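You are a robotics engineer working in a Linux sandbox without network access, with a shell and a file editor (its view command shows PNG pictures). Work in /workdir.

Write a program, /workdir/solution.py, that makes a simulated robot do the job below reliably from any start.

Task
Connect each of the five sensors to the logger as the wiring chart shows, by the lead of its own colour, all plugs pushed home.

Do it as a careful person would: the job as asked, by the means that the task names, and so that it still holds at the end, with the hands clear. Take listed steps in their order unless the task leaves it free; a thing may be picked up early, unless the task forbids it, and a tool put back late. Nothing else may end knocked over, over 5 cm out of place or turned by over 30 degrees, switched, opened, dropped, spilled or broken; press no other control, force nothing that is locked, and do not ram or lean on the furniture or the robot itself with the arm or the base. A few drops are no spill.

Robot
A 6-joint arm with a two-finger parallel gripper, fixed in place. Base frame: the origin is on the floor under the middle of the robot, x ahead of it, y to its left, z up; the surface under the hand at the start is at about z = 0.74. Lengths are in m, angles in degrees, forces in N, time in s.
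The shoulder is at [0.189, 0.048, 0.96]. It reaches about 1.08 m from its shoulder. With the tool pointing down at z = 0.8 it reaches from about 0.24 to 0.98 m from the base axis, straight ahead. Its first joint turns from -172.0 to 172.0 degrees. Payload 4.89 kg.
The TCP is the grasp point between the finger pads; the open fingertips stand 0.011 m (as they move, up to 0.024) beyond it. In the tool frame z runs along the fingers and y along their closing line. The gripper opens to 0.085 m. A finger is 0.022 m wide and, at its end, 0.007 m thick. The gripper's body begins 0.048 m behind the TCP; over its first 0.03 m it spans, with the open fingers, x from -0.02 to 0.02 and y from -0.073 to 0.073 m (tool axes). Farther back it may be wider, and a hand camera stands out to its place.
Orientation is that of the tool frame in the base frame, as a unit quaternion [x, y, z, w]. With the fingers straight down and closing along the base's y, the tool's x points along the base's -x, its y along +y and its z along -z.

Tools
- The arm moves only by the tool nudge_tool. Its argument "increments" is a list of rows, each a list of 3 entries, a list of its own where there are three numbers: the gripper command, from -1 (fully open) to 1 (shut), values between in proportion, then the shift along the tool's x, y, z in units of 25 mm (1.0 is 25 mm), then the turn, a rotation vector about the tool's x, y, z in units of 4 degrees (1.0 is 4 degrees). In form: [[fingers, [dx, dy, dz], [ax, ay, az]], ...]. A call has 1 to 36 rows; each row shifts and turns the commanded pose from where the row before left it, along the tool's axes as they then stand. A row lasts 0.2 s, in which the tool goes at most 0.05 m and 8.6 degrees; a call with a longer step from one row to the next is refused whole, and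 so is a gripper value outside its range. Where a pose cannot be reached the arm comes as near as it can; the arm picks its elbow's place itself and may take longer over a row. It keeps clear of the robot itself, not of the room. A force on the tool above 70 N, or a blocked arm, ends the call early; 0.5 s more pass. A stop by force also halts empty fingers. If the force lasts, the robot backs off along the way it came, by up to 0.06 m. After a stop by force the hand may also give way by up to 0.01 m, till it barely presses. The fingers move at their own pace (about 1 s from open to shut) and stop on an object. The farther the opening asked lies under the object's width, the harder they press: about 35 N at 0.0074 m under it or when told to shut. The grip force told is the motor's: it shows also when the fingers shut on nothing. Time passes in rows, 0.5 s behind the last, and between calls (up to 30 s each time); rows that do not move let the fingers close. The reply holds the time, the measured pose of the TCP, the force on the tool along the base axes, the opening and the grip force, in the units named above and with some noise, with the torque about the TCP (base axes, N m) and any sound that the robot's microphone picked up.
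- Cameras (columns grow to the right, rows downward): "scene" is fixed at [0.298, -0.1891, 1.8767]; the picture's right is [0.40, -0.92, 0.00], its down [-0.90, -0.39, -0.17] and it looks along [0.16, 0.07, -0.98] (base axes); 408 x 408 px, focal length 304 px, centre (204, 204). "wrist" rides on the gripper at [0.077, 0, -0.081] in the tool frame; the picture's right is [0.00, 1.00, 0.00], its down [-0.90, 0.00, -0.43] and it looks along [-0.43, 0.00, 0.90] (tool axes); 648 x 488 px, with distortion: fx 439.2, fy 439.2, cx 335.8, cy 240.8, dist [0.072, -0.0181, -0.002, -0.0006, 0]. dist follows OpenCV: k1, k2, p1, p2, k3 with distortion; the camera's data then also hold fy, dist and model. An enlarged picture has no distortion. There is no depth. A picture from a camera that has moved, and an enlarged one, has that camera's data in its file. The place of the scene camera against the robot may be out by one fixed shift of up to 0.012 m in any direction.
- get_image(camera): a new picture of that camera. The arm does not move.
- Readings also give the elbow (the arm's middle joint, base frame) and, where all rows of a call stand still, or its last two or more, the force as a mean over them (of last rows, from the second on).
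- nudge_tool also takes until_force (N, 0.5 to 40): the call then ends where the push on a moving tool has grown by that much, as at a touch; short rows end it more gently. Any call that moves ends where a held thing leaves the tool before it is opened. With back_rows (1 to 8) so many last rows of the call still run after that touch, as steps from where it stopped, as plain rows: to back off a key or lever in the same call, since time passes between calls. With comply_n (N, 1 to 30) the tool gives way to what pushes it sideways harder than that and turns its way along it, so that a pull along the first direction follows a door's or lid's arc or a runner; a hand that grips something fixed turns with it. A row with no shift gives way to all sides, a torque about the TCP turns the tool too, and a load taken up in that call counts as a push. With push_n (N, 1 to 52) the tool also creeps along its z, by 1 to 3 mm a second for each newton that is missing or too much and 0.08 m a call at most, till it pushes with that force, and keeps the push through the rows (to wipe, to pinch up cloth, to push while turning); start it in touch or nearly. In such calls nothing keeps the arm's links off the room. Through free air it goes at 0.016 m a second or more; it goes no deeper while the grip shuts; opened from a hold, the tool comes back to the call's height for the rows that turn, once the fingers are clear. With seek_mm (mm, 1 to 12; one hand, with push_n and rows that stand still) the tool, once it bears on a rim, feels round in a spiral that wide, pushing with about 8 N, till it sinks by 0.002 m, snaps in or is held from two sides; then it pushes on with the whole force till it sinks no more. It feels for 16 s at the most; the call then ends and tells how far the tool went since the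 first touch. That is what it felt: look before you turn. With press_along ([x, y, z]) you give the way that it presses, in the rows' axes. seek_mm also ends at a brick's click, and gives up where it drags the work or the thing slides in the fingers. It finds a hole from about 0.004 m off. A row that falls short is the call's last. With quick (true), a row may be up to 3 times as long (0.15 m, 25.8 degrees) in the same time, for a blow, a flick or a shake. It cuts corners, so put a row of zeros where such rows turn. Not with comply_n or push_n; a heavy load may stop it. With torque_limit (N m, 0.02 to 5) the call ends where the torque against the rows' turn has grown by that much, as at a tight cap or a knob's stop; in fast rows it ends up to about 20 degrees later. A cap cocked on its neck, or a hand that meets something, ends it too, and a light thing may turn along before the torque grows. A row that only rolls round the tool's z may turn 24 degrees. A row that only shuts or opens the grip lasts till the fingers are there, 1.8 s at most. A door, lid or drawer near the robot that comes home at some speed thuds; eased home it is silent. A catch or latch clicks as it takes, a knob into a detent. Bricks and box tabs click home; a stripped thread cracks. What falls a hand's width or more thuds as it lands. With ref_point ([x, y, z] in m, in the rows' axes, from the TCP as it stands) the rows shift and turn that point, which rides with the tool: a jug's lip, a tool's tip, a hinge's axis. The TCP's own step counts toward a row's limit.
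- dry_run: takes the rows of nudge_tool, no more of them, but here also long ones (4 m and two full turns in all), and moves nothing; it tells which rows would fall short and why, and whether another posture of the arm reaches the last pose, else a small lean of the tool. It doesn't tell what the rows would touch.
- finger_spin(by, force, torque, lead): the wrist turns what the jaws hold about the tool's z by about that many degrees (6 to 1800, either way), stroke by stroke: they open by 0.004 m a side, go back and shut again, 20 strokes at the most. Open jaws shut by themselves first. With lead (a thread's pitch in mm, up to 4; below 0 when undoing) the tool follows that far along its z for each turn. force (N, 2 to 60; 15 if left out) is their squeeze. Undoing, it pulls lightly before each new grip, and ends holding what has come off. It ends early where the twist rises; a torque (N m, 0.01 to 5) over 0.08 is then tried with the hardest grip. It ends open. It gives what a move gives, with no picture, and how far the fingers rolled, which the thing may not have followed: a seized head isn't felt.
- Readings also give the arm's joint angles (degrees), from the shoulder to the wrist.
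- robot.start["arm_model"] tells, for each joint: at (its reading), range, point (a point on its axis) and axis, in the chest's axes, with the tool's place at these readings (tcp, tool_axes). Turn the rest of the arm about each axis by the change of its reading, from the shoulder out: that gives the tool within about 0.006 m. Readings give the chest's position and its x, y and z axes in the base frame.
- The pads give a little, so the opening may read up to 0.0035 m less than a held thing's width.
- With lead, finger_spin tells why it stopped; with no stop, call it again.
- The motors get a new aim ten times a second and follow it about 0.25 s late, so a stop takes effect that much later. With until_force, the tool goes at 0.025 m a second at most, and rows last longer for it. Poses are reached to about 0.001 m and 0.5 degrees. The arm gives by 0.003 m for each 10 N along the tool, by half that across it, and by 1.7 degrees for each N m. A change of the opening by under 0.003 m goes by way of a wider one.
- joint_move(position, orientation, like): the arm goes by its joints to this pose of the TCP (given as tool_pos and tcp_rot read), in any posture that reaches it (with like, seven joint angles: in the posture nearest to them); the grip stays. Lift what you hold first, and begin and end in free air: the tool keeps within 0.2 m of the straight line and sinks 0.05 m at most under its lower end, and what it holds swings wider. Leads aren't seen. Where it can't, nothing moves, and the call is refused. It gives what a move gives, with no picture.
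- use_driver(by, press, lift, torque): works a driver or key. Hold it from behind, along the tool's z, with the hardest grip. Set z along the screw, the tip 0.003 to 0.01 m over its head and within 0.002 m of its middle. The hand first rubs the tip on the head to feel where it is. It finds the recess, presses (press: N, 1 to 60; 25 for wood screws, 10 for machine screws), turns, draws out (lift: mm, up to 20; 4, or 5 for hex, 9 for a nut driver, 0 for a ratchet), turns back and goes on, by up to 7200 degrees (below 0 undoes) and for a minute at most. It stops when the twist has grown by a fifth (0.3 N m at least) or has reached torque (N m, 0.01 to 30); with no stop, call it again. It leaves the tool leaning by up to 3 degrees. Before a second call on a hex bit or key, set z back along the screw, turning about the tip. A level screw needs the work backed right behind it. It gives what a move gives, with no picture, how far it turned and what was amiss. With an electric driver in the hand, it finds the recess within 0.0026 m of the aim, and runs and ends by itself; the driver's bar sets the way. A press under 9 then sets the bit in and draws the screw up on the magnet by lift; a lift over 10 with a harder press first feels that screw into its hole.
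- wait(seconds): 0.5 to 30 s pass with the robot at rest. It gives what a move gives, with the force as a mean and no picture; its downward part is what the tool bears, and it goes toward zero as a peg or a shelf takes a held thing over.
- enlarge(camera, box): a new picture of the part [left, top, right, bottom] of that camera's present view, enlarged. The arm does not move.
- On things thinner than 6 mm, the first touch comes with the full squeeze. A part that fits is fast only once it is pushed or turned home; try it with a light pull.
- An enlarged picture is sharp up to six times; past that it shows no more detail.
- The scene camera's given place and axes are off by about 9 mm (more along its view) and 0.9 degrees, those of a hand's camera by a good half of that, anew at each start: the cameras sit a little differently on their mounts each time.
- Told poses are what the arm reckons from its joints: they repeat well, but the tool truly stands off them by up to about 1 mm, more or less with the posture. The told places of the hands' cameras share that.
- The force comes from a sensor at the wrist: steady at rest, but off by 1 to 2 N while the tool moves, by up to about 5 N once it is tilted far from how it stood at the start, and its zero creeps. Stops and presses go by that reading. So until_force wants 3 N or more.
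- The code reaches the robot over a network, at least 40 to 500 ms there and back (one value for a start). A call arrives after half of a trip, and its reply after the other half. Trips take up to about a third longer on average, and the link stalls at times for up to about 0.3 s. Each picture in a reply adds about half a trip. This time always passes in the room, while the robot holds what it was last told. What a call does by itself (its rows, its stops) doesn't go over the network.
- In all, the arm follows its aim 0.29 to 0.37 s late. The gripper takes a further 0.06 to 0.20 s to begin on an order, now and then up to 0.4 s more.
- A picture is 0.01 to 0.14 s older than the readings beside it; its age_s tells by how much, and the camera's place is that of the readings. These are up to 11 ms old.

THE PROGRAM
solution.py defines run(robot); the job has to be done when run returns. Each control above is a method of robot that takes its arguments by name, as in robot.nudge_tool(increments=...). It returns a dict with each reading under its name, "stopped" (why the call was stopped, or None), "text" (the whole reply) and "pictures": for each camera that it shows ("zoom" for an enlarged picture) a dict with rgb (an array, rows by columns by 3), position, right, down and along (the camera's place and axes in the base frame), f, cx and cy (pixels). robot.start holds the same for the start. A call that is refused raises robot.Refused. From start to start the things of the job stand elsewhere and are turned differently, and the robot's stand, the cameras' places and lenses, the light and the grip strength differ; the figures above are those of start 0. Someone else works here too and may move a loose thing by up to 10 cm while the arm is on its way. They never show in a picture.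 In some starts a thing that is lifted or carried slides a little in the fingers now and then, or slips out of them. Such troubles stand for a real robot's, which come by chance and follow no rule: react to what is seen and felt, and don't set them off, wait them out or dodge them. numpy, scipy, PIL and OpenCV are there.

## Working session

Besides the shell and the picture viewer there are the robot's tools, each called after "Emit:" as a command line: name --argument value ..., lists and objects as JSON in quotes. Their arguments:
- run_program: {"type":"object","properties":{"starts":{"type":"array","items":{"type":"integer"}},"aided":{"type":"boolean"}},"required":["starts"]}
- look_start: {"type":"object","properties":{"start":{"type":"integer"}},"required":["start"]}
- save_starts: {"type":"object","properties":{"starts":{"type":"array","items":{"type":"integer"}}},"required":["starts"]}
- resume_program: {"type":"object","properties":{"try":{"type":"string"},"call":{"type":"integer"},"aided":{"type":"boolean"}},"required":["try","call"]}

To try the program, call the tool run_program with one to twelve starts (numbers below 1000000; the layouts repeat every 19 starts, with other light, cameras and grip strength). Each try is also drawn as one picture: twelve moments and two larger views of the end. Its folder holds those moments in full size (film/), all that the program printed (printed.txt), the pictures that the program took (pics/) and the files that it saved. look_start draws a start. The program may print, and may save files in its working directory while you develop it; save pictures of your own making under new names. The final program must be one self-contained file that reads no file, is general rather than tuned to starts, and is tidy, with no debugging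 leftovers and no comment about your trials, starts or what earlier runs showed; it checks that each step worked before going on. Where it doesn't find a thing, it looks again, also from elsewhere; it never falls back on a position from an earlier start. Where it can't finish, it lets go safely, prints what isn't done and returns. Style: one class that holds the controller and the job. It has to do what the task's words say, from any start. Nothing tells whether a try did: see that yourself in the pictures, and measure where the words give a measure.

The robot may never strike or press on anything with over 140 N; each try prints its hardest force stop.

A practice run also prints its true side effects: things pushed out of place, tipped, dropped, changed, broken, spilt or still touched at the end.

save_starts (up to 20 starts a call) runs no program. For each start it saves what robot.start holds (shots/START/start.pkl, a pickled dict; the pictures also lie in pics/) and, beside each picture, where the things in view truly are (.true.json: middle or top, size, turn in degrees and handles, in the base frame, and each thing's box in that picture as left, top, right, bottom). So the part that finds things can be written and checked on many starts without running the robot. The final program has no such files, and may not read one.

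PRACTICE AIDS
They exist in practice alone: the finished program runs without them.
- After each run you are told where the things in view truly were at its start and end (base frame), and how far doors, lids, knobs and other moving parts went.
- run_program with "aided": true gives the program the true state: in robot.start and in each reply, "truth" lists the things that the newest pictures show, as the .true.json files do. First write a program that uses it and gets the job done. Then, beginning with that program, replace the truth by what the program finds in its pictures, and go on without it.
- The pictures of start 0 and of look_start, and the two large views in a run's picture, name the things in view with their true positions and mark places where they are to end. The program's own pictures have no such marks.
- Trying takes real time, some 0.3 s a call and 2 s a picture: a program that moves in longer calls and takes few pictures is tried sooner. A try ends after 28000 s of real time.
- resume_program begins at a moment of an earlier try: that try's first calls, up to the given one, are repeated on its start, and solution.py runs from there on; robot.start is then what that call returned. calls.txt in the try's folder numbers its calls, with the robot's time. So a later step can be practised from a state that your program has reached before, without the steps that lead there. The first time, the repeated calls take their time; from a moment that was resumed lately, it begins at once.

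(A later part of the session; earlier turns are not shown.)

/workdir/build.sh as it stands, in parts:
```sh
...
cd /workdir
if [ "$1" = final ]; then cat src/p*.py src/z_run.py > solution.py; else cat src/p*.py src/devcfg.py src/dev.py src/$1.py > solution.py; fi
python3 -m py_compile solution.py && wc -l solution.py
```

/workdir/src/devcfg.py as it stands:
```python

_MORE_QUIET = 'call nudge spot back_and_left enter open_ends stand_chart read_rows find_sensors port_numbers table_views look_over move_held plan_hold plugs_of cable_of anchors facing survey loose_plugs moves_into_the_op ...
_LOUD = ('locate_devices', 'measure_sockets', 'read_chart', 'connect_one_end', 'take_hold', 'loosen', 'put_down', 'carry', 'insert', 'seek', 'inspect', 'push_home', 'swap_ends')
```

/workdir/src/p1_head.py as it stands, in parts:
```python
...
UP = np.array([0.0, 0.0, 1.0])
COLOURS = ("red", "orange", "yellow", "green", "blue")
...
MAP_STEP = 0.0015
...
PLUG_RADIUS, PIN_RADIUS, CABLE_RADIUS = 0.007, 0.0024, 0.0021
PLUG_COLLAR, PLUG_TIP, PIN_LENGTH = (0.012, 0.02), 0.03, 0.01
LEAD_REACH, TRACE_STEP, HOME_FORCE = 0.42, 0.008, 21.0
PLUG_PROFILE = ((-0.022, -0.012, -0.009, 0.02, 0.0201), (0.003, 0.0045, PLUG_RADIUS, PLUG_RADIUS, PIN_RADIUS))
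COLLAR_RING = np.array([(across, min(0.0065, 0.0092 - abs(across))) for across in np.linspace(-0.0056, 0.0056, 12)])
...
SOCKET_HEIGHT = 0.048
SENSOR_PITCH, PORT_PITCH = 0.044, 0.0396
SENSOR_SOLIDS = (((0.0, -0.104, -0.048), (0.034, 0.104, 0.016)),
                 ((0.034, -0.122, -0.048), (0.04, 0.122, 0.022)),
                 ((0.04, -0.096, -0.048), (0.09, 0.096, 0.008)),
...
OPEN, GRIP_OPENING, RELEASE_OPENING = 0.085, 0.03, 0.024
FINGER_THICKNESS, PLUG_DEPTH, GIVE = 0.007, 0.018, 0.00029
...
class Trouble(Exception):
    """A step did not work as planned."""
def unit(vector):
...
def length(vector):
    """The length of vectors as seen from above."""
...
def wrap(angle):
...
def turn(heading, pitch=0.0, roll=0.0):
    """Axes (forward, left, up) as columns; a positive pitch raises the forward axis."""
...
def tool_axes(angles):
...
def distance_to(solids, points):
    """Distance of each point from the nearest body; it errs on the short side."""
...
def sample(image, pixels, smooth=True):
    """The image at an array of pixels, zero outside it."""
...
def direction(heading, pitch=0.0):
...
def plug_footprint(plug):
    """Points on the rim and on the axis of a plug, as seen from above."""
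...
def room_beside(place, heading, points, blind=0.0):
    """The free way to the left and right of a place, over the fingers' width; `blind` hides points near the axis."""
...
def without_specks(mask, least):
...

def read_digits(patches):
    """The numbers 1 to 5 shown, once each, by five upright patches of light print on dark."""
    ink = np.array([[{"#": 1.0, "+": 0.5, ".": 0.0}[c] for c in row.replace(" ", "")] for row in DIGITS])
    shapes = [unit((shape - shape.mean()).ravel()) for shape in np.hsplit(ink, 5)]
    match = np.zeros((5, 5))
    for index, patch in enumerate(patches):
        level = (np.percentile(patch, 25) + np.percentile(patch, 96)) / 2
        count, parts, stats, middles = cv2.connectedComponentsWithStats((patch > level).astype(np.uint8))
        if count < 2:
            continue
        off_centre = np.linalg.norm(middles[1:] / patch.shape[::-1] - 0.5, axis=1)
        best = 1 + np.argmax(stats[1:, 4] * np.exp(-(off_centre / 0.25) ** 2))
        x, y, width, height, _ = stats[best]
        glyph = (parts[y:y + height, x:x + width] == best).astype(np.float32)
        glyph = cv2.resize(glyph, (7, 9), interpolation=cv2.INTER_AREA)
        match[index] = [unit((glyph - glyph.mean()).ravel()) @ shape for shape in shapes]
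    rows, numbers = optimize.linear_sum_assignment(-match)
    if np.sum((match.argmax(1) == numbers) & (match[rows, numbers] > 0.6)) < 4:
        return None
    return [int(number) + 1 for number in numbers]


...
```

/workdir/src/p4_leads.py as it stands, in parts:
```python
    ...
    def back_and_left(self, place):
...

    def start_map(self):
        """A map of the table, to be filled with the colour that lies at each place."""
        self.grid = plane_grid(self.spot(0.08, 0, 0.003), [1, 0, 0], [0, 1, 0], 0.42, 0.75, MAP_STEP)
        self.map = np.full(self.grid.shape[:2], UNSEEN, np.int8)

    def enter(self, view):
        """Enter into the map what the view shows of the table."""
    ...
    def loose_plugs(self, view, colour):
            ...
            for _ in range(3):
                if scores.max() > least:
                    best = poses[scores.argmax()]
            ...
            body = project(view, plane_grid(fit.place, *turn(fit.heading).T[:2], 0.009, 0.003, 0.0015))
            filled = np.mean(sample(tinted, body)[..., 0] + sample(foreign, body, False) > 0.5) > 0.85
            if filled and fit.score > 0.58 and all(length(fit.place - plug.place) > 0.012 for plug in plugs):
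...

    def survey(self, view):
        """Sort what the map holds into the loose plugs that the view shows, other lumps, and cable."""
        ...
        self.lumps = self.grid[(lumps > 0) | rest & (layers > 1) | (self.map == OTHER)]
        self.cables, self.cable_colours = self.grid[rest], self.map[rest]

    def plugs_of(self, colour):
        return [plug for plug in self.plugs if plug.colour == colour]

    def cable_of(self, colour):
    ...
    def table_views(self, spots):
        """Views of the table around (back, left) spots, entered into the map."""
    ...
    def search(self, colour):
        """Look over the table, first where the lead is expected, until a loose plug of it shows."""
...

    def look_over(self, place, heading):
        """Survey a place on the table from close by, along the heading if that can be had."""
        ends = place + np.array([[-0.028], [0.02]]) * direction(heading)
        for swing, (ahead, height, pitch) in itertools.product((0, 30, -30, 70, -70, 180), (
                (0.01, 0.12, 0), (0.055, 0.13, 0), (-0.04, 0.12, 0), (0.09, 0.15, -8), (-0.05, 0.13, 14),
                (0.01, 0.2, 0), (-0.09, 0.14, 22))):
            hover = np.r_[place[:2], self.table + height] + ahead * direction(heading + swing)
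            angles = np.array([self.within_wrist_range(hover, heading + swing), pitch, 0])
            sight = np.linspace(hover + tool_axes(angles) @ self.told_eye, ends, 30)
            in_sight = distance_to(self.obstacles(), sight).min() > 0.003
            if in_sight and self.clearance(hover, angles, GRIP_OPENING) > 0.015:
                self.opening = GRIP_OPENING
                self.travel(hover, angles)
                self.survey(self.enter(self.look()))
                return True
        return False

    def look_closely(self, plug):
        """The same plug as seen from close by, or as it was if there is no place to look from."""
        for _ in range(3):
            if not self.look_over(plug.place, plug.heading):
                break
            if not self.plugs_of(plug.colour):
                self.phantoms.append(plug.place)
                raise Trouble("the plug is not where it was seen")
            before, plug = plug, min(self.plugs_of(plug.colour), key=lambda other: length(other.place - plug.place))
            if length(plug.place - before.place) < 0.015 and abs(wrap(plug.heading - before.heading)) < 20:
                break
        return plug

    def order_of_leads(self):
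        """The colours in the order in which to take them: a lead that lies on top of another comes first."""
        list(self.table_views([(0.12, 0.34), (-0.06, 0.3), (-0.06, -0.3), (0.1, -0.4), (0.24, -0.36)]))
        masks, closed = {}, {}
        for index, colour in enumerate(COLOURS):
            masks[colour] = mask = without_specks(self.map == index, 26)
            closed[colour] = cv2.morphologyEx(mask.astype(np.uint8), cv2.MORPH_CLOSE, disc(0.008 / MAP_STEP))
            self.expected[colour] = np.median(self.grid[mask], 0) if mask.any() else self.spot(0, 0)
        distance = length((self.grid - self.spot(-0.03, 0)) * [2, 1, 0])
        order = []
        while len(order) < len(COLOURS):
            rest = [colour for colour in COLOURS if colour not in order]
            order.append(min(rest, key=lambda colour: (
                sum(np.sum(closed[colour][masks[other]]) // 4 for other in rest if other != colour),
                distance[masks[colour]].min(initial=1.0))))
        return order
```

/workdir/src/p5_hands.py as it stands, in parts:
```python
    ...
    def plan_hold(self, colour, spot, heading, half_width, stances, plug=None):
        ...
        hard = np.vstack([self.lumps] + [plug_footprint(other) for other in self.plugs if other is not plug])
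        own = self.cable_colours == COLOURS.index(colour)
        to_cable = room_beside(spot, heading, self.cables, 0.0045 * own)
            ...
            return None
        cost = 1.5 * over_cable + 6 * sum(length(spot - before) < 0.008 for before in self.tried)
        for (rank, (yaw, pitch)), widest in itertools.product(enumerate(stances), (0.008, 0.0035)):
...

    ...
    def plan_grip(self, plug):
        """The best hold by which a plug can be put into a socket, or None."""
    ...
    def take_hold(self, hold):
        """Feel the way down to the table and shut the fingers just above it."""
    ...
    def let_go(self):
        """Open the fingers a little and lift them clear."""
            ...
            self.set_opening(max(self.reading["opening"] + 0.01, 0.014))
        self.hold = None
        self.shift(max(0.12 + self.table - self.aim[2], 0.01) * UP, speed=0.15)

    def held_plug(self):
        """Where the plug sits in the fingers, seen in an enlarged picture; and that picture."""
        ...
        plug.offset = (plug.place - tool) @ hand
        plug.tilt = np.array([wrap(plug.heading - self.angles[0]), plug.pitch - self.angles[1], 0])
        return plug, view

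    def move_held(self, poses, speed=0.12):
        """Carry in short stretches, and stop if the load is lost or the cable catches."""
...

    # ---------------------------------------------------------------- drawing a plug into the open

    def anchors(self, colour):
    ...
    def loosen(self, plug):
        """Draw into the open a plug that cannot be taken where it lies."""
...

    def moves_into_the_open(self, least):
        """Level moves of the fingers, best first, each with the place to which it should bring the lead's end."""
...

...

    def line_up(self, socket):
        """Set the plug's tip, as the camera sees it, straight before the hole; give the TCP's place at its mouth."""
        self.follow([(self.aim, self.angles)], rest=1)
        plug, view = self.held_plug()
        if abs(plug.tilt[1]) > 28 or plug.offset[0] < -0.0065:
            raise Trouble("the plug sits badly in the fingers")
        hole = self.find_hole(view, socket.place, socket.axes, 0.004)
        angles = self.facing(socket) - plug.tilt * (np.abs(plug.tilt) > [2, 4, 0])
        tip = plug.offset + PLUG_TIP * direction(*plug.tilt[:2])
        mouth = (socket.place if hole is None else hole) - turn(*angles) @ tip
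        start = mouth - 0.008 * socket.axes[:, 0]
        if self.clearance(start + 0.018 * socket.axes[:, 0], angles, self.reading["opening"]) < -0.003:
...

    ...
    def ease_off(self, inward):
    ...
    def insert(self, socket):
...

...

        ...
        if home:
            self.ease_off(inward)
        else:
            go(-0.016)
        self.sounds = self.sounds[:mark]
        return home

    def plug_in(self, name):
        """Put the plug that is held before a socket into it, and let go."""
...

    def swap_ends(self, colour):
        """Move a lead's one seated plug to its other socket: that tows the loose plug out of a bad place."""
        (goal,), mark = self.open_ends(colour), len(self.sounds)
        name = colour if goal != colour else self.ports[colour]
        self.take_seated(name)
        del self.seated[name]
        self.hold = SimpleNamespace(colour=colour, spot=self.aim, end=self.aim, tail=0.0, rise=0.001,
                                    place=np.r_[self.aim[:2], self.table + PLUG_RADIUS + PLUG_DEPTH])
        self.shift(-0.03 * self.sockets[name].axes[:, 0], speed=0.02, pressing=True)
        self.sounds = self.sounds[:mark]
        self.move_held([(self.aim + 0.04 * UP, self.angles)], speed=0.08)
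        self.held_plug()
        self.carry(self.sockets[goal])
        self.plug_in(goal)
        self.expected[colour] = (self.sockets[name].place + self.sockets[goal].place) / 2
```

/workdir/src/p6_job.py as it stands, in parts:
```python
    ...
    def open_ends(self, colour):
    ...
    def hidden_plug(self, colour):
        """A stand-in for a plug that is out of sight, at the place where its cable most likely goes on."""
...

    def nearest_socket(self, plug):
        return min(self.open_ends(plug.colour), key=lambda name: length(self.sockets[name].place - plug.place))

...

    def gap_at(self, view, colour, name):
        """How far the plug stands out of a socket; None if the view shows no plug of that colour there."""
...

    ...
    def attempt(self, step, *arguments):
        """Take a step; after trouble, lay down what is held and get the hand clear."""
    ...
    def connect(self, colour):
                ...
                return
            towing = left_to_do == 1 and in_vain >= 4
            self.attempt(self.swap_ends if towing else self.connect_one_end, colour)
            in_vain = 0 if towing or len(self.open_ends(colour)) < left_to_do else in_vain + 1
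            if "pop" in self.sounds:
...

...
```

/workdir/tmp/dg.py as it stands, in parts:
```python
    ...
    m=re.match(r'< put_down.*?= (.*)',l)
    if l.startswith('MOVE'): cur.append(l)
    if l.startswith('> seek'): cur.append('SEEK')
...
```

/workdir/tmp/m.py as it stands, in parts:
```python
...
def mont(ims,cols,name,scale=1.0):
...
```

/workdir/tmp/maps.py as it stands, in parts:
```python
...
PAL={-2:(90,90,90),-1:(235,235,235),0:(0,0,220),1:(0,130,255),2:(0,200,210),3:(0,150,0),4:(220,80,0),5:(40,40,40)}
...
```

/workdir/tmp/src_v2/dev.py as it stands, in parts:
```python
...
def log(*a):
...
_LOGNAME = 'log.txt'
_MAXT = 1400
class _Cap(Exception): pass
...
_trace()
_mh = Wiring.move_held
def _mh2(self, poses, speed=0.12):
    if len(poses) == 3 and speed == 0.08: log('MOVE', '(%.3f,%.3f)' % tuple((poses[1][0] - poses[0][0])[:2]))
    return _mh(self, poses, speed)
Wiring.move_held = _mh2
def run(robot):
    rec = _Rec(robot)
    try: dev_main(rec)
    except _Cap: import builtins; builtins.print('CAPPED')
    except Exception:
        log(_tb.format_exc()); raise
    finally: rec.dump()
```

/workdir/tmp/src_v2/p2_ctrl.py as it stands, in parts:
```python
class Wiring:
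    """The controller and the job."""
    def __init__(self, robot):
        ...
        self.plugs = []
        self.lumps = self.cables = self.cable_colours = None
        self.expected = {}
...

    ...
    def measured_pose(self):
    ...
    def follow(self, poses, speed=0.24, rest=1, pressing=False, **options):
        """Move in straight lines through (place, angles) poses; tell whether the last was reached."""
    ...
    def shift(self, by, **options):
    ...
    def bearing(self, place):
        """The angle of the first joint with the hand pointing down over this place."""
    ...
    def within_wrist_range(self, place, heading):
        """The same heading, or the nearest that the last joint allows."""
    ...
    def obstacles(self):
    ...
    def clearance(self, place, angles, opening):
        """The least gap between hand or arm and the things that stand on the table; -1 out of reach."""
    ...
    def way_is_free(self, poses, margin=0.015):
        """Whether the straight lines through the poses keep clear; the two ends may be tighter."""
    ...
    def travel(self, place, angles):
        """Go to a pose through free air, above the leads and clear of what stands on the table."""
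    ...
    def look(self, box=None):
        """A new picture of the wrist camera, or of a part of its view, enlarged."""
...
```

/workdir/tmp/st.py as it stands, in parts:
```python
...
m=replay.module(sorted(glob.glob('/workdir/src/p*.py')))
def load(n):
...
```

View /workdir/tmp/m.jpg

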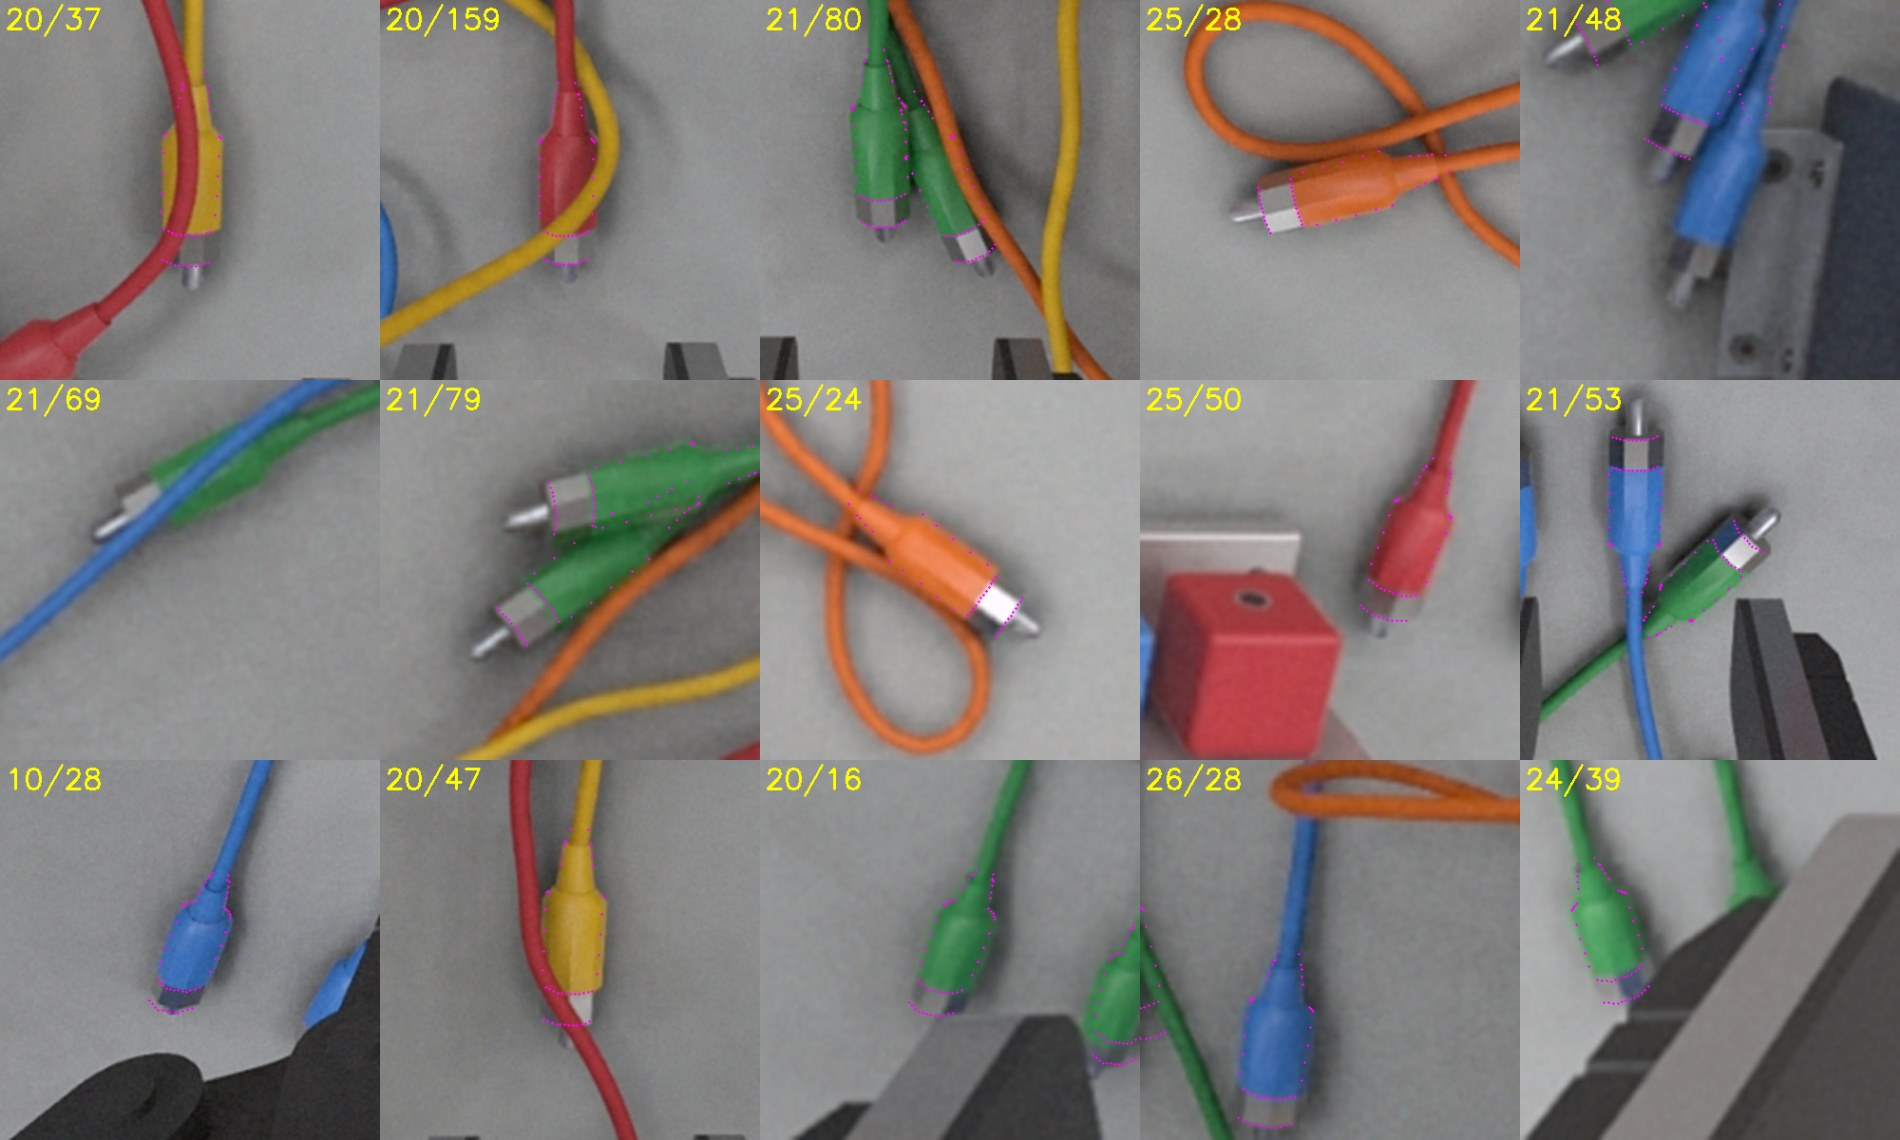

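```bash
cd /workdir && python3 - <<'EOF'
def edit(p,pairs):
    s=open(p).read()
    for a,b in pairs:
        if isinstance(a,tuple):
            i=s.index(a[0]); k=s.index(a[1],i) if a[1] else len(s); s=s[:i]+b+s[k:]
        else:
            assert s.count(a)==1,(p,a,s.count(a)); s=s.replace(a,b)
    open(p,'w').write(s)
open('tmp/ed.py','w').write('''def edit(p,pairs):
    s=open(p).read()
    for a,b in pairs:
        if isinstance(a,tuple):
            i=s.index(a[0]); k=s.index(a[1],i) if a[1] else len(s); s=s[:i]+b+s[k:]
        else:
            assert s.count(a)==1,(p,a,s.count(a)); s=s.replace(a,b)
    open(p,'w').write(s)
''')
edit('src/p1_head.py',[
("LEAD_REACH, TRACE_STEP, HOME_FORCE = 0.42, 0.008, 21.0\n","LEAD_LENGTH, LEAD_REACH, TRACE_STEP, HOME_FORCE = 0.53, 0.42, 0.008, 21.0\n"),
("SENSOR_PITCH, PORT_PITCH = 0.044, 0.0396\n","SENSOR_PITCH, PORT_PITCH = 0.044, 0.0396\nLANE, ROW_END = -0.095, 0.31\n"),
("def read_digits(",'''def bridged(mask, reach):
    """A mask of lines with their gaps, up to `reach` pixels long, filled in."""
    filled = mask.copy()
    for heading in range(0, 180, 15):
        ends = np.rint(reach / 2 * (1 + np.outer([-1, 1], direction(heading)[:2]))).astype(int).tolist()
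        line = cv2.line(np.zeros((reach + 1, reach + 1), np.uint8), *ends, 1)
        filled |= cv2.morphologyEx(mask.astype(np.uint8), cv2.MORPH_CLOSE, line) > 0
    return filled


def read_digits('''),
])
edit('src/p2_ctrl.py',[
("self.lumps = self.cables = self.cable_colours = None","self.lumps = self.cables = self.cable_colours = self.raised = None"),
("        self.hold = None\n","        self.hold = None\n        self.aim_errors = [np.zeros(3)]\n"),
])
edit('src/p4_leads.py',[
(("            filled = np.mean(","    def survey("),'''            shown, covered = np.mean(sample(tinted, body)[..., 0] > 0.5), sample(foreign, body, False).mean()
            doubted = sum(length(fit.place - phantom) < 0.02 for phantom in self.phantoms) > 1
            if shown > max(0.85 - covered, 0.2) and fit.score > (0.8 if doubted else 0.58) + 0.15 * covered \\
                    and all(length(fit.place - plug.place) > 0.012 for plug in plugs):
                plugs.append(SimpleNamespace(colour=colour, **vars(fit)))
        return plugs[:len(self.open_ends(colour))]

'''),
("        self.cables, self.cable_colours = self.grid[rest], self.map[rest]\n",
'''        self.cables, self.cable_colours = self.grid[rest], self.map[rest]
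        plugged = [index for index, colour in enumerate(COLOURS) if self.anchors(colour)]
        self.raised = np.isin(self.cable_colours, plugged) & self.in_front(self.cables)
'''),
("    def start_map(self):",'''    def in_front(self, place):
        """Whether places lie in front of the devices, where the leads that are plugged in hang."""
        back, left = self.back_and_left(place)
        return (back < 0.01) & (np.abs(left) < ROW_END - 0.02)

    def start_map(self):'''),
(("    def look_over(","    def order_of_leads("),'''    def look_over(self, place, heading):
        """Survey a place on the table from close by: from straight above and along the heading, if possible."""
        ends = place + np.array([[-0.028], [0.02]]) * direction(heading)
        for swing, (ahead, height, pitch) in itertools.product((0, 30, -30, 70, -70, 180), (
                (0.04, 0.125, -10), (0.01, 0.12, 0), (0.055, 0.13, 0), (-0.04, 0.12, 0), (0.09, 0.15, -8),
                (-0.05, 0.13, 14), (0.01, 0.2, 0), (-0.09, 0.14, 22))):
            hover = np.r_[place[:2], self.table + height] + ahead * direction(heading + swing)
            angles = np.array([self.within_wrist_range(hover, heading + swing), pitch, 0])
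            sight = np.linspace(hover + tool_axes(angles) @ self.told_eye, ends, 30)
            in_sight = distance_to(self.obstacles(), sight).min() > 0.003
            if in_sight and self.clearance(hover, angles, GRIP_OPENING) > 0.015:
                self.opening = GRIP_OPENING
                self.travel(hover, angles)
                self.survey(self.enter(self.look()))
                return True
        return False

    def look_closely(self, plug):
        """The same plug as seen from close by, or as it was if there is no place to look from."""
        for _ in range(3):
            if not self.look_over(plug.place, plug.heading):
                break
            if not self.plugs_of(plug.colour):
                self.look_over(plug.place + 0.02 * direction(plug.heading + 90), plug.heading + 50)
            if not self.plugs_of(plug.colour):
                self.phantoms.append(plug.place)
                raise Trouble("the plug is not where it was seen")
            before, plug = plug, min(self.plugs_of(plug.colour), key=lambda other: length(other.place - plug.place))
            if length(plug.place - before.place) < 0.015 and abs(wrap(plug.heading - before.heading)) < 20:
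                break
        return plug

'''),
(("    def order_of_leads(",None),'''    def order_of_leads(self):
        """The order of the colours: first what lies in front of the sockets, then what lies on top of others."""
        for _ in self.table_views([(0.12, 0.34), (-0.08, 0.3), (-0.08, -0.3), (0.24, -0.36), (0.1, -0.4)]):
            pass
        masks = {colour: without_specks(self.map == index, 26) for index, colour in enumerate(COLOURS)}
        gaps = {colour: bridged(mask, round(0.021 / MAP_STEP)) for colour, mask in masks.items()}
        for colour, mask in masks.items():
            self.expected[colour] = np.median(self.grid[mask], 0) if mask.any() else self.spot(0, 0)
        distance = length((self.grid - self.spot(-0.03, 0)) @ self.devices[0].axes * [2, 1, 0])
        order = []
        while len(order) < len(COLOURS):
            rest = [colour for colour in COLOURS if colour not in order]
            order.append(min(rest, key=lambda colour: distance[masks[colour]].min(initial=1.0) + 0.01 * sum(
                np.sum(gaps[colour] & masks[other]) for other in rest if other != colour)))
        return order
'''),
])
edit('src/p5_hands.py',[
(("        own = self.cable_colours","        cost = 1.5 * over_cable"),'''        blind = 0.0045 * (self.cable_colours == COLOURS.index(colour))
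        to_cable = room_beside(spot, heading, self.cables, blind)
        to_hard = np.minimum(room_beside(spot, heading, hard),
                             room_beside(spot, heading, self.cables[self.raised], blind[self.raised]))
        over_cable = plug is not None and to_cable.min() < half_width + 0.0115
        room = (to_hard if over_cable else np.minimum(to_hard, to_cable)) - half_width
        if room.min() < FINGER_THICKNESS + 0.0015 or to_cable.min() < 0.0055:
            return None
'''),
('''        plug.tilt = np.array([wrap(plug.heading - self.angles[0]), plug.pitch - self.angles[1], 0])
''','''        plug.tilt = np.array([wrap(plug.heading - self.angles[0]), plug.pitch - self.angles[1], 0])
        if abs(plug.tilt[1]) > 28 or not -0.0065 < plug.offset[0] < 0.014:
            raise Trouble("the plug sits badly in the fingers")
'''),
('''        if abs(plug.tilt[1]) > 28 or plug.offset[0] < -0.0065:
            raise Trouble("the plug sits badly in the fingers")
        hole =''','''        hole ='''),
(("    def move_held(","    # ---------------------------------------------------------------- drawing"),'''    def move_held(self, poses, feel=True):
        """Carry in stretches, and stop if the load is lost or, when going by feel, if the cable catches."""
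        width = self.reading["opening"]
        for place, angles in poses:
            count = int(np.linalg.norm(place - self.aim) / (0.12 if feel else 0.3)) + 1
            for stop in np.linspace(np.r_[self.aim, self.angles], np.r_[place, angles], count + 1)[1:]:
                before = self.aim, self.angles
                options = {"until_force": 4.5} if feel else {}
                arrived = self.follow([(stop[:3], stop[3:])], speed=0.1, rest=0, **options)
                self.expected[self.hold.colour] = self.aim
                if self.reading["opening"] < 0.6 * width:
                    self.hold = None
                    raise Trouble("the lead slipped out of the fingers")
                if not arrived:
                    self.snags[self.hold.colour] += 1
                    self.follow([before], speed=0.1)
                    raise Trouble("the lead caught on something")

'''),
(("    def moves_into_the_open(","    def line_up("),'''    def room_around(self, places):
        """How far places are from everything on the table but the lead that is held."""
        others = np.vstack([self.spot(0, 0), self.lumps,
                            self.cables[self.cable_colours != COLOURS.index(self.hold.colour)]]
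                           + [plug_footprint(plug) for plug in self.plugs if plug.colour != self.hold.colour])
        return cKDTree(others[:, :2]).query(places[..., :2])[0]

    def moves_into_the_open(self, least):
        """Level moves of the fingers, best first, each with the place to which it should bring the lead's end."""
        hold, bodies = self.hold, self.obstacles()
        spot = hold.spot + (self.aim - hold.place) * [1, 1, 0]
        end = hold.end + spot - hold.spot
        moves = (np.arange(least, 0.6, 0.02)[:, None, None] * direction(np.arange(0, 360, 10))).reshape(-1, 3)
        goals, ends = spot + moves, end + moves
        if hold.tail > 0.075:
            ends = goals + unit(end - goals) * np.minimum(length(end - goals), length(end - spot))[:, None]
        fellows = [length(ends - plug.place) - PLUG_RADIUS for plug in self.plugs_of(hold.colour)
                   if length(plug.place - hold.end) > 0.008]
        room = np.min([self.room_around(ends)] + fellows, axis=0)
        scrape = distance_to(bodies, np.linspace(end, ends, 24) + 0.005 * UP)
        (back, left), goal_back = self.back_and_left(ends), self.back_and_left(goals)[0]
        excess = [length(ends - self.shoulder) - 0.86, 0.075 - distance_to(bodies, ends + 0.035 * UP), -0.12 - back,
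                  np.abs(left) - 0.48, -0.19 - goal_back, least - length(ends - end), 0.035 - room]
        if not self.anchors(hold.colour):
            foremost = self.back_and_left(self.cable_of(hold.colour))[0].min(initial=1.0)
            excess.append(min(0, -0.24 - foremost) - moves @ self.devices[0].axes[:, 0])
        cost = length(moves) - 4 * np.minimum(room, 0.05) + 4 * np.maximum(excess, 0).sum(0)
        cost += 0.5 * (scrape.min(0) < np.minimum(0.012, scrape[0] - 0.002))
        cost += (np.abs(left) < ROW_END) * np.where(back > 0, 0.15, 0.6)
        for anchor in self.anchors(hold.colour):
            cost += 10 * (length(goals - anchor) > max(length(spot - anchor), LEAD_REACH - hold.tail))
        return [(moves[index], ends[index]) for index in np.argsort(cost)[:200] if cost[index] < 5]

    def put_down(self, least=0.0):
        """Lay down what the fingers hold, at least this far off, so that the lead's end lies in the open."""
        level = self.hold.place[2] + self.hold.rise
        angles = np.array([self.angles[0], self.hold.angles[1], 0])
        rises = (0.08, 0.12) if self.seated and self.in_front(self.aim) else (0.02, 0.06, 0.11)
        for (move, end), rise in itertools.product(self.moves_into_the_open(least), rises):
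            high, goal = np.r_[self.aim[:2], max(self.aim[2], level + rise)], np.r_[(self.aim + move)[:2], level]
            way = [(high, self.angles), (goal + rise * UP, angles), (goal + 0.015 * UP, angles)]
            if self.clearance(goal, angles, RELEASE_OPENING) > 0.01 and self.way_is_free(way, 0.01):
                self.move_held(way)
                self.shift(-0.014 * UP, speed=0.025, until_force=4)
                self.expected[self.hold.colour] = end
                self.let_go()
                return
        raise Trouble("there is no free place for the lead")

    # ---------------------------------------------------------------- carrying

    def facing(self, socket):
        return np.array([self.within_wrist_range(socket.place, socket.heading), 0, 0])

    def route(self, place, socket):
        """Spots on the table from a place, round the end of the devices, to the lane before a socket."""
        (back, left), (_, lane) = self.back_and_left(place), self.back_and_left(socket.place)
        spots = [(back, left), (LANE, lane)]
        if back > 0 or back > -0.05 and abs(left) > ROW_END:
            side = np.sign(left)
            spots[1:1] = [(min(back, 0.11), side * max(abs(left), ROW_END)), (LANE, side * (ROW_END + 0.02))]
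        elif back > LANE + 0.015:
            spots[1:1] = [(LANE, left)]
        return self.spot(*np.transpose(spots))

    def way_along(self, spots, angles, socket, heights, early=False):
        """Poses over the spots and on to the socket; height and angles change evenly, or the angles at once."""
        facing = self.facing(socket)
        way_so_far = np.cumsum(length(np.diff(spots, axis=0, prepend=spots[:1])))
        shares = way_so_far / max(way_so_far[-1], 1e-6)
        way = [(spot + np.interp(share, (0, 1), heights) * UP,
                angles + (share > 0 if early else share) * (facing - angles)) for spot, share in zip(spots, shares)]
        return way + [(socket.place + socket.axes @ [-0.055, 0, 0.052], facing)]

    def hoisted_over(self, place):
        """The pose in which the held lead hangs free over a place; the hand leans so as to reach that high."""
        offset = (place - self.shoulder) * [1, 1, 0]
        spot = self.shoulder + unit(offset) * np.clip(length(offset), 0.4, 0.86)
        pitch = np.clip(200 * (length(offset) - 0.45), 15, 60)
        return np.r_[spot[:2], self.table + LEAD_LENGTH + 0.1], np.array([self.bearing(spot), pitch, 0])

    def landings(self):
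        """Ways to lay out a hanging lead, best first: the socket for the held plug, and spots from the other one on."""
        colour, bodies, found = self.hold.colour, self.obstacles(), []
        for back, left in itertools.product(np.arange(-0.09, 0.16, 0.03), (0.38, 0.41, 0.44, -0.39, -0.44, -0.49)):
            place = self.spot(back, left)
            name = self.nearest_socket(colour, place)
            spots = self.route(place, self.sockets[name])
            onward = unit(next(spot for spot in spots if length(spot - place) > 0.03) - place)
            first_stretch = place + np.linspace(-0.03, 0.1, 14)[:, None] * onward
            cost = abs(length(np.diff(spots, axis=0)).sum() - 0.38) + 0.15 * length(place - self.aim)
            cost -= 8 * np.minimum(self.room_around(first_stretch), 0.04).mean()
            cost += 4 * max(length(place - self.shoulder) - 0.8, 0.09 - distance_to(bodies, first_stretch).min(), 0)
            found.append((cost, name, spots))
        return [landing[1:] for landing in sorted(found, key=lambda landing: landing[0])]

    def lay_out(self):
        """Lift the whole lead clear of the others and lay it from a free spot to a socket; give that socket.

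        Dragged along the table, it would tow other leads with it. None if there is no way to do so.
        """
        colour, cable = self.hold.colour, self.cable_of(self.hold.colour)
        middle = np.mean([self.aim, *cable[length(cable - self.aim) < 0.28]], 0)
        for (name, spots), over in itertools.product(self.landings()[:12], (middle, self.aim, self.spot(LANE, 0))):
            lift = [(np.r_[self.aim[:2], self.table + 0.12], self.angles), self.hoisted_over(over)]
            landing = self.hoisted_over(spots[0])
            rest = [landing] + self.way_along(spots, landing[1], self.sockets[name], (LEAD_LENGTH, 0.1))
            if self.way_is_free(lift + rest, 0.022):
                self.move_held(lift)
                self.move_held(rest, feel=False)
                self.expected[colour] = spots[0]
                return name
        return None

    def carry(self, name):
        """Bring the held plug low over the table to a socket."""
        socket = self.sockets[name]
        heights = np.roll((0.11, 0.15, 0.2, 0.26), -2 * (self.snags[self.hold.colour] % 2))
        for height, early in itertools.product(heights, (False, True)):
            way = self.way_along(self.route(self.aim, socket), self.angles, socket, (height, height), early)
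            if self.way_is_free(way, 0.022):
                self.move_held(way)
                return
        raise Trouble("there is no free way for the plug")

    # ---------------------------------------------------------------- plugging in

'''),
('''        self.follow([(self.aim, self.angles)], rest=1)
        plug, view''','''        self.follow([(socket.place + socket.axes @ [-0.046, 0, PLUG_DEPTH], self.facing(socket))], speed=0.08, rest=2)
        plug, view'''),
("- turn(*angles) @ tip\n","- turn(*angles) @ tip + np.median(self.aim_errors, 0)\n"),
('''            self.ease_off(inward)
        else:
''','''            self.ease_off(inward)
            miss = self.measured_pose()[0] - mouth + np.median(self.aim_errors, 0)
            self.aim_errors.append(miss - miss @ inward * inward)
        else:
'''),
('''rise=0.001,
                                    place=np.r_[self.aim[:2], self.table + PLUG_RADIUS + PLUG_DEPTH])''','''rise=0.001,
                                    place=np.r_[self.aim[:2], self.table + PLUG_RADIUS + PLUG_DEPTH],
                                    angles=self.angles)'''),
('''        self.move_held([(self.aim + 0.04 * UP, self.angles)], speed=0.08)
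        self.held_plug()
        self.carry(self.sockets[goal])
        self.plug_in(goal)
        self.expected[colour] = (self.sockets[name].place + self.sockets[goal].place) / 2
''','''        self.deliver()
'''),
('''    def swap_ends(self, colour):
        """Move a lead's one seated plug to its other socket: that tows the loose plug out of a bad place."""
        (goal,), mark = self.open_ends(colour), len(self.sounds)
        name = colour if goal != colour else self.ports[colour]
''','''    def deliver(self):
        """Put the plug that has just been taken into a socket; a lead's first plug brings the whole lead along."""
        colour = self.hold.colour
        self.move_held([(self.aim + 0.04 * UP, self.angles)])
        self.held_plug()
        name = None if self.anchors(colour) or self.snags[colour] % 3 == 2 else self.lay_out()
        if name is None:
            name = self.nearest_socket(colour, self.aim)
            self.carry(name)
        self.plug_in(name)

    def lay_anew(self, colour):
        """Pull out a lead's one seated plug and lay the lead out again: that frees the other from a bad place."""
        name, mark = colour if colour in self.seated else self.ports[colour], len(self.sounds)
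'''),
])
edit('src/p6_job.py',[
(("    def nearest_socket(","    def gap_at("),'''    def nearest_socket(self, colour, place):
        return min(self.open_ends(colour), key=lambda name: length(self.sockets[name].place - place))

    def effort(self, plug):
        """How hard a plug is to take."""
        grip = self.plan_grip(plug)
        return grip.cost if grip else 12 + length(plug.place - self.shoulder)

    def connect_one_end(self, colour):
        """Find a loose plug of the lead and put it in, or else draw it to where it can be taken."""
        plugs = self.search(colour)
        plug = self.look_closely(min(plugs, key=self.effort)) if plugs else self.hidden_plug(colour)
        others = [other for other in self.plugs_of(colour) if other is not plug and self.plan_grip(other)]
        if others and self.effort(others[0]) < self.effort(plug) - 1:
            plug = self.look_closely(others[0])
        self.expected[colour] = plug.place
        grip = self.plan_grip(plug) if plugs else None
        if grip is None:
            self.loosen(plug)
        else:
            self.take_hold(grip)
            self.deliver()

'''),
("            towing = left_to_do == 1 and in_vain >= 4\n            self.attempt(self.swap_ends if towing else self.connect_one_end, colour)\n            in_vain = 0 if towing or",
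 "            anew = left_to_do == 1 and in_vain >= 3\n            self.attempt(self.lay_anew if anew else self.connect_one_end, colour)\n            in_vain = 0 if anew or"),
])
edit('src/devcfg.py',[("connect take_seated'","connect take_seated in_front room_around route way_along hoisted_over landings deliver'"),("'swap_ends')","'lay_anew', 'lay_out')")])
edit('src/dev.py',[(("_mh = Wiring.move_held","def run(robot):"),'''_mh = Wiring.move_held
def _mh2(self, poses, feel=True):
    import sys
    who = sys._getframe(1).f_code.co_name
    if who == 'put_down' or sys._getframe(2).f_code.co_name == 'put_down': log('MOVE', '(%.3f,%.3f)' % tuple((poses[1][0] - poses[0][0])[:2]))
    if not feel:
        log('LAY', '(%.3f,%.3f)' % tuple(poses[1][0][:2]))
        if _PEEK:
            self.robot.get_image(camera='scene'); _mh(self, poses[:1], feel); self.robot.get_image(camera='scene'); poses = poses[1:]
    return _mh(self, poses, feel)
Wiring.move_held = _mh2
_PEEK = True
'''),("_MAXT = 1400","_MAXT = 1500")])
edit('tmp/dg.py',[("swap_ends","lay_anew"),("if l.startswith('MOVE')","if l.startswith(('MOVE','LAY'))")])
EOF
./build.sh main_all; cd tmp; export OMP_NUM_THREADS=1 OPENBLAS_NUM_THREADS=1; cat > t11.py <<'EOF'
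from maps import *
import time
ims=[]
for n in range(19):
    j,views=load(n); fresh=m.Wiring(j.robot)
    for k,v in vars(fresh).items():
        if not hasattr(j,k): setattr(j,k,v)
    j.seated={}; j.start_map(); j.snags=dict.fromkeys(m.COLOURS,0)
    j.table_views=lambda spots:[j.enter(v) for v in views]
    o=j.order_of_leads(); plugs=[]
    for v in views:
        j.survey(v); plugs+=[p for p in j.plugs if all(m.length(p.place-q.place)>.015 for q in plugs)]
    j.plugs=plugs; im=np.zeros(j.map.shape+(3,),np.uint8)
    for k,c in PAL.items(): im[j.map==k]=c
    px=lambda p:np.rint((np.array(p)-j.grid[0,0])[...,1::-1]/m.MAP_STEP).astype(np.int32)
    s=f'{n} '
    for c in o:
        ps=j.plugs_of(c); g=[x for x in map(j.plan_grip,ps) if x]
        if g:
            g=g[0]; j.hold=g; j.aim=g.place+[0,0,.04]; j.angles=g.angles; j.opening=0; j.reading=dict(j.reading,opening=.014)
            W=[]; j.move_held=lambda poses,feel=True:W.extend(poses)
            t=time.time(); name=j.lay_out(); s+=f'{c[0]}:{name}({time.time()-t:.1f}) '
            if name: cv2.polylines(im,[px([w[0] for w in W[3:]])],False,PAL[m.COLOURS.index(c)],1); cv2.circle(im,px(W[3][0]).tolist(),8,PAL[m.COLOURS.index(c)],2)
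        else: s+=f'{c[0]}:- '
        keep=j.cable_colours!=m.COLOURS.index(c); j.cables,j.cable_colours,j.raised=j.cables[keep],j.cable_colours[keep],j.raised[keep]; j.plugs=[p for p in j.plugs if p.colour!=c]
    print(s); im=im[::-1,::-1][110:530,130:900].copy(); cv2.putText(im,f'{n} '+' '.join(c[0] for c in o),(270,40),0,1.1,(0,255,255),2); ims.append(im)
mont(ims,4,'m.jpg',0.63)
EOF
time python3 t11.py
```

```text
1641 solution.pyTraceback (most recent call last):
  File "/workdir/tmp/t11.py", line 12, in <module>
    j.survey(v); plugs+=[p for p in j.plugs if all(m.length(p.place-q.place)>.015 for q in plugs)]
    ~~~~~~~~^^^
  File "/workdir/tmp/_sol.py", line 877, in survey
    self.plugs = [plug for colour in COLOURS if self.open_ends(colour) for plug in self.loose_plugs(view, colour)]
                                                ~~~~~~~~~~~~~~^^^^^^^^
  File "/workdir/tmp/_sol.py", line 1410, in open_ends
    return [name for name in (colour, self.ports[colour]) if name not in self.seated]
                                      ~~~~~~~~~~^^^^^^^^
KeyError: 'red'

real	0m0.887s
user	0m0.725s
sys	0m0.172s
```

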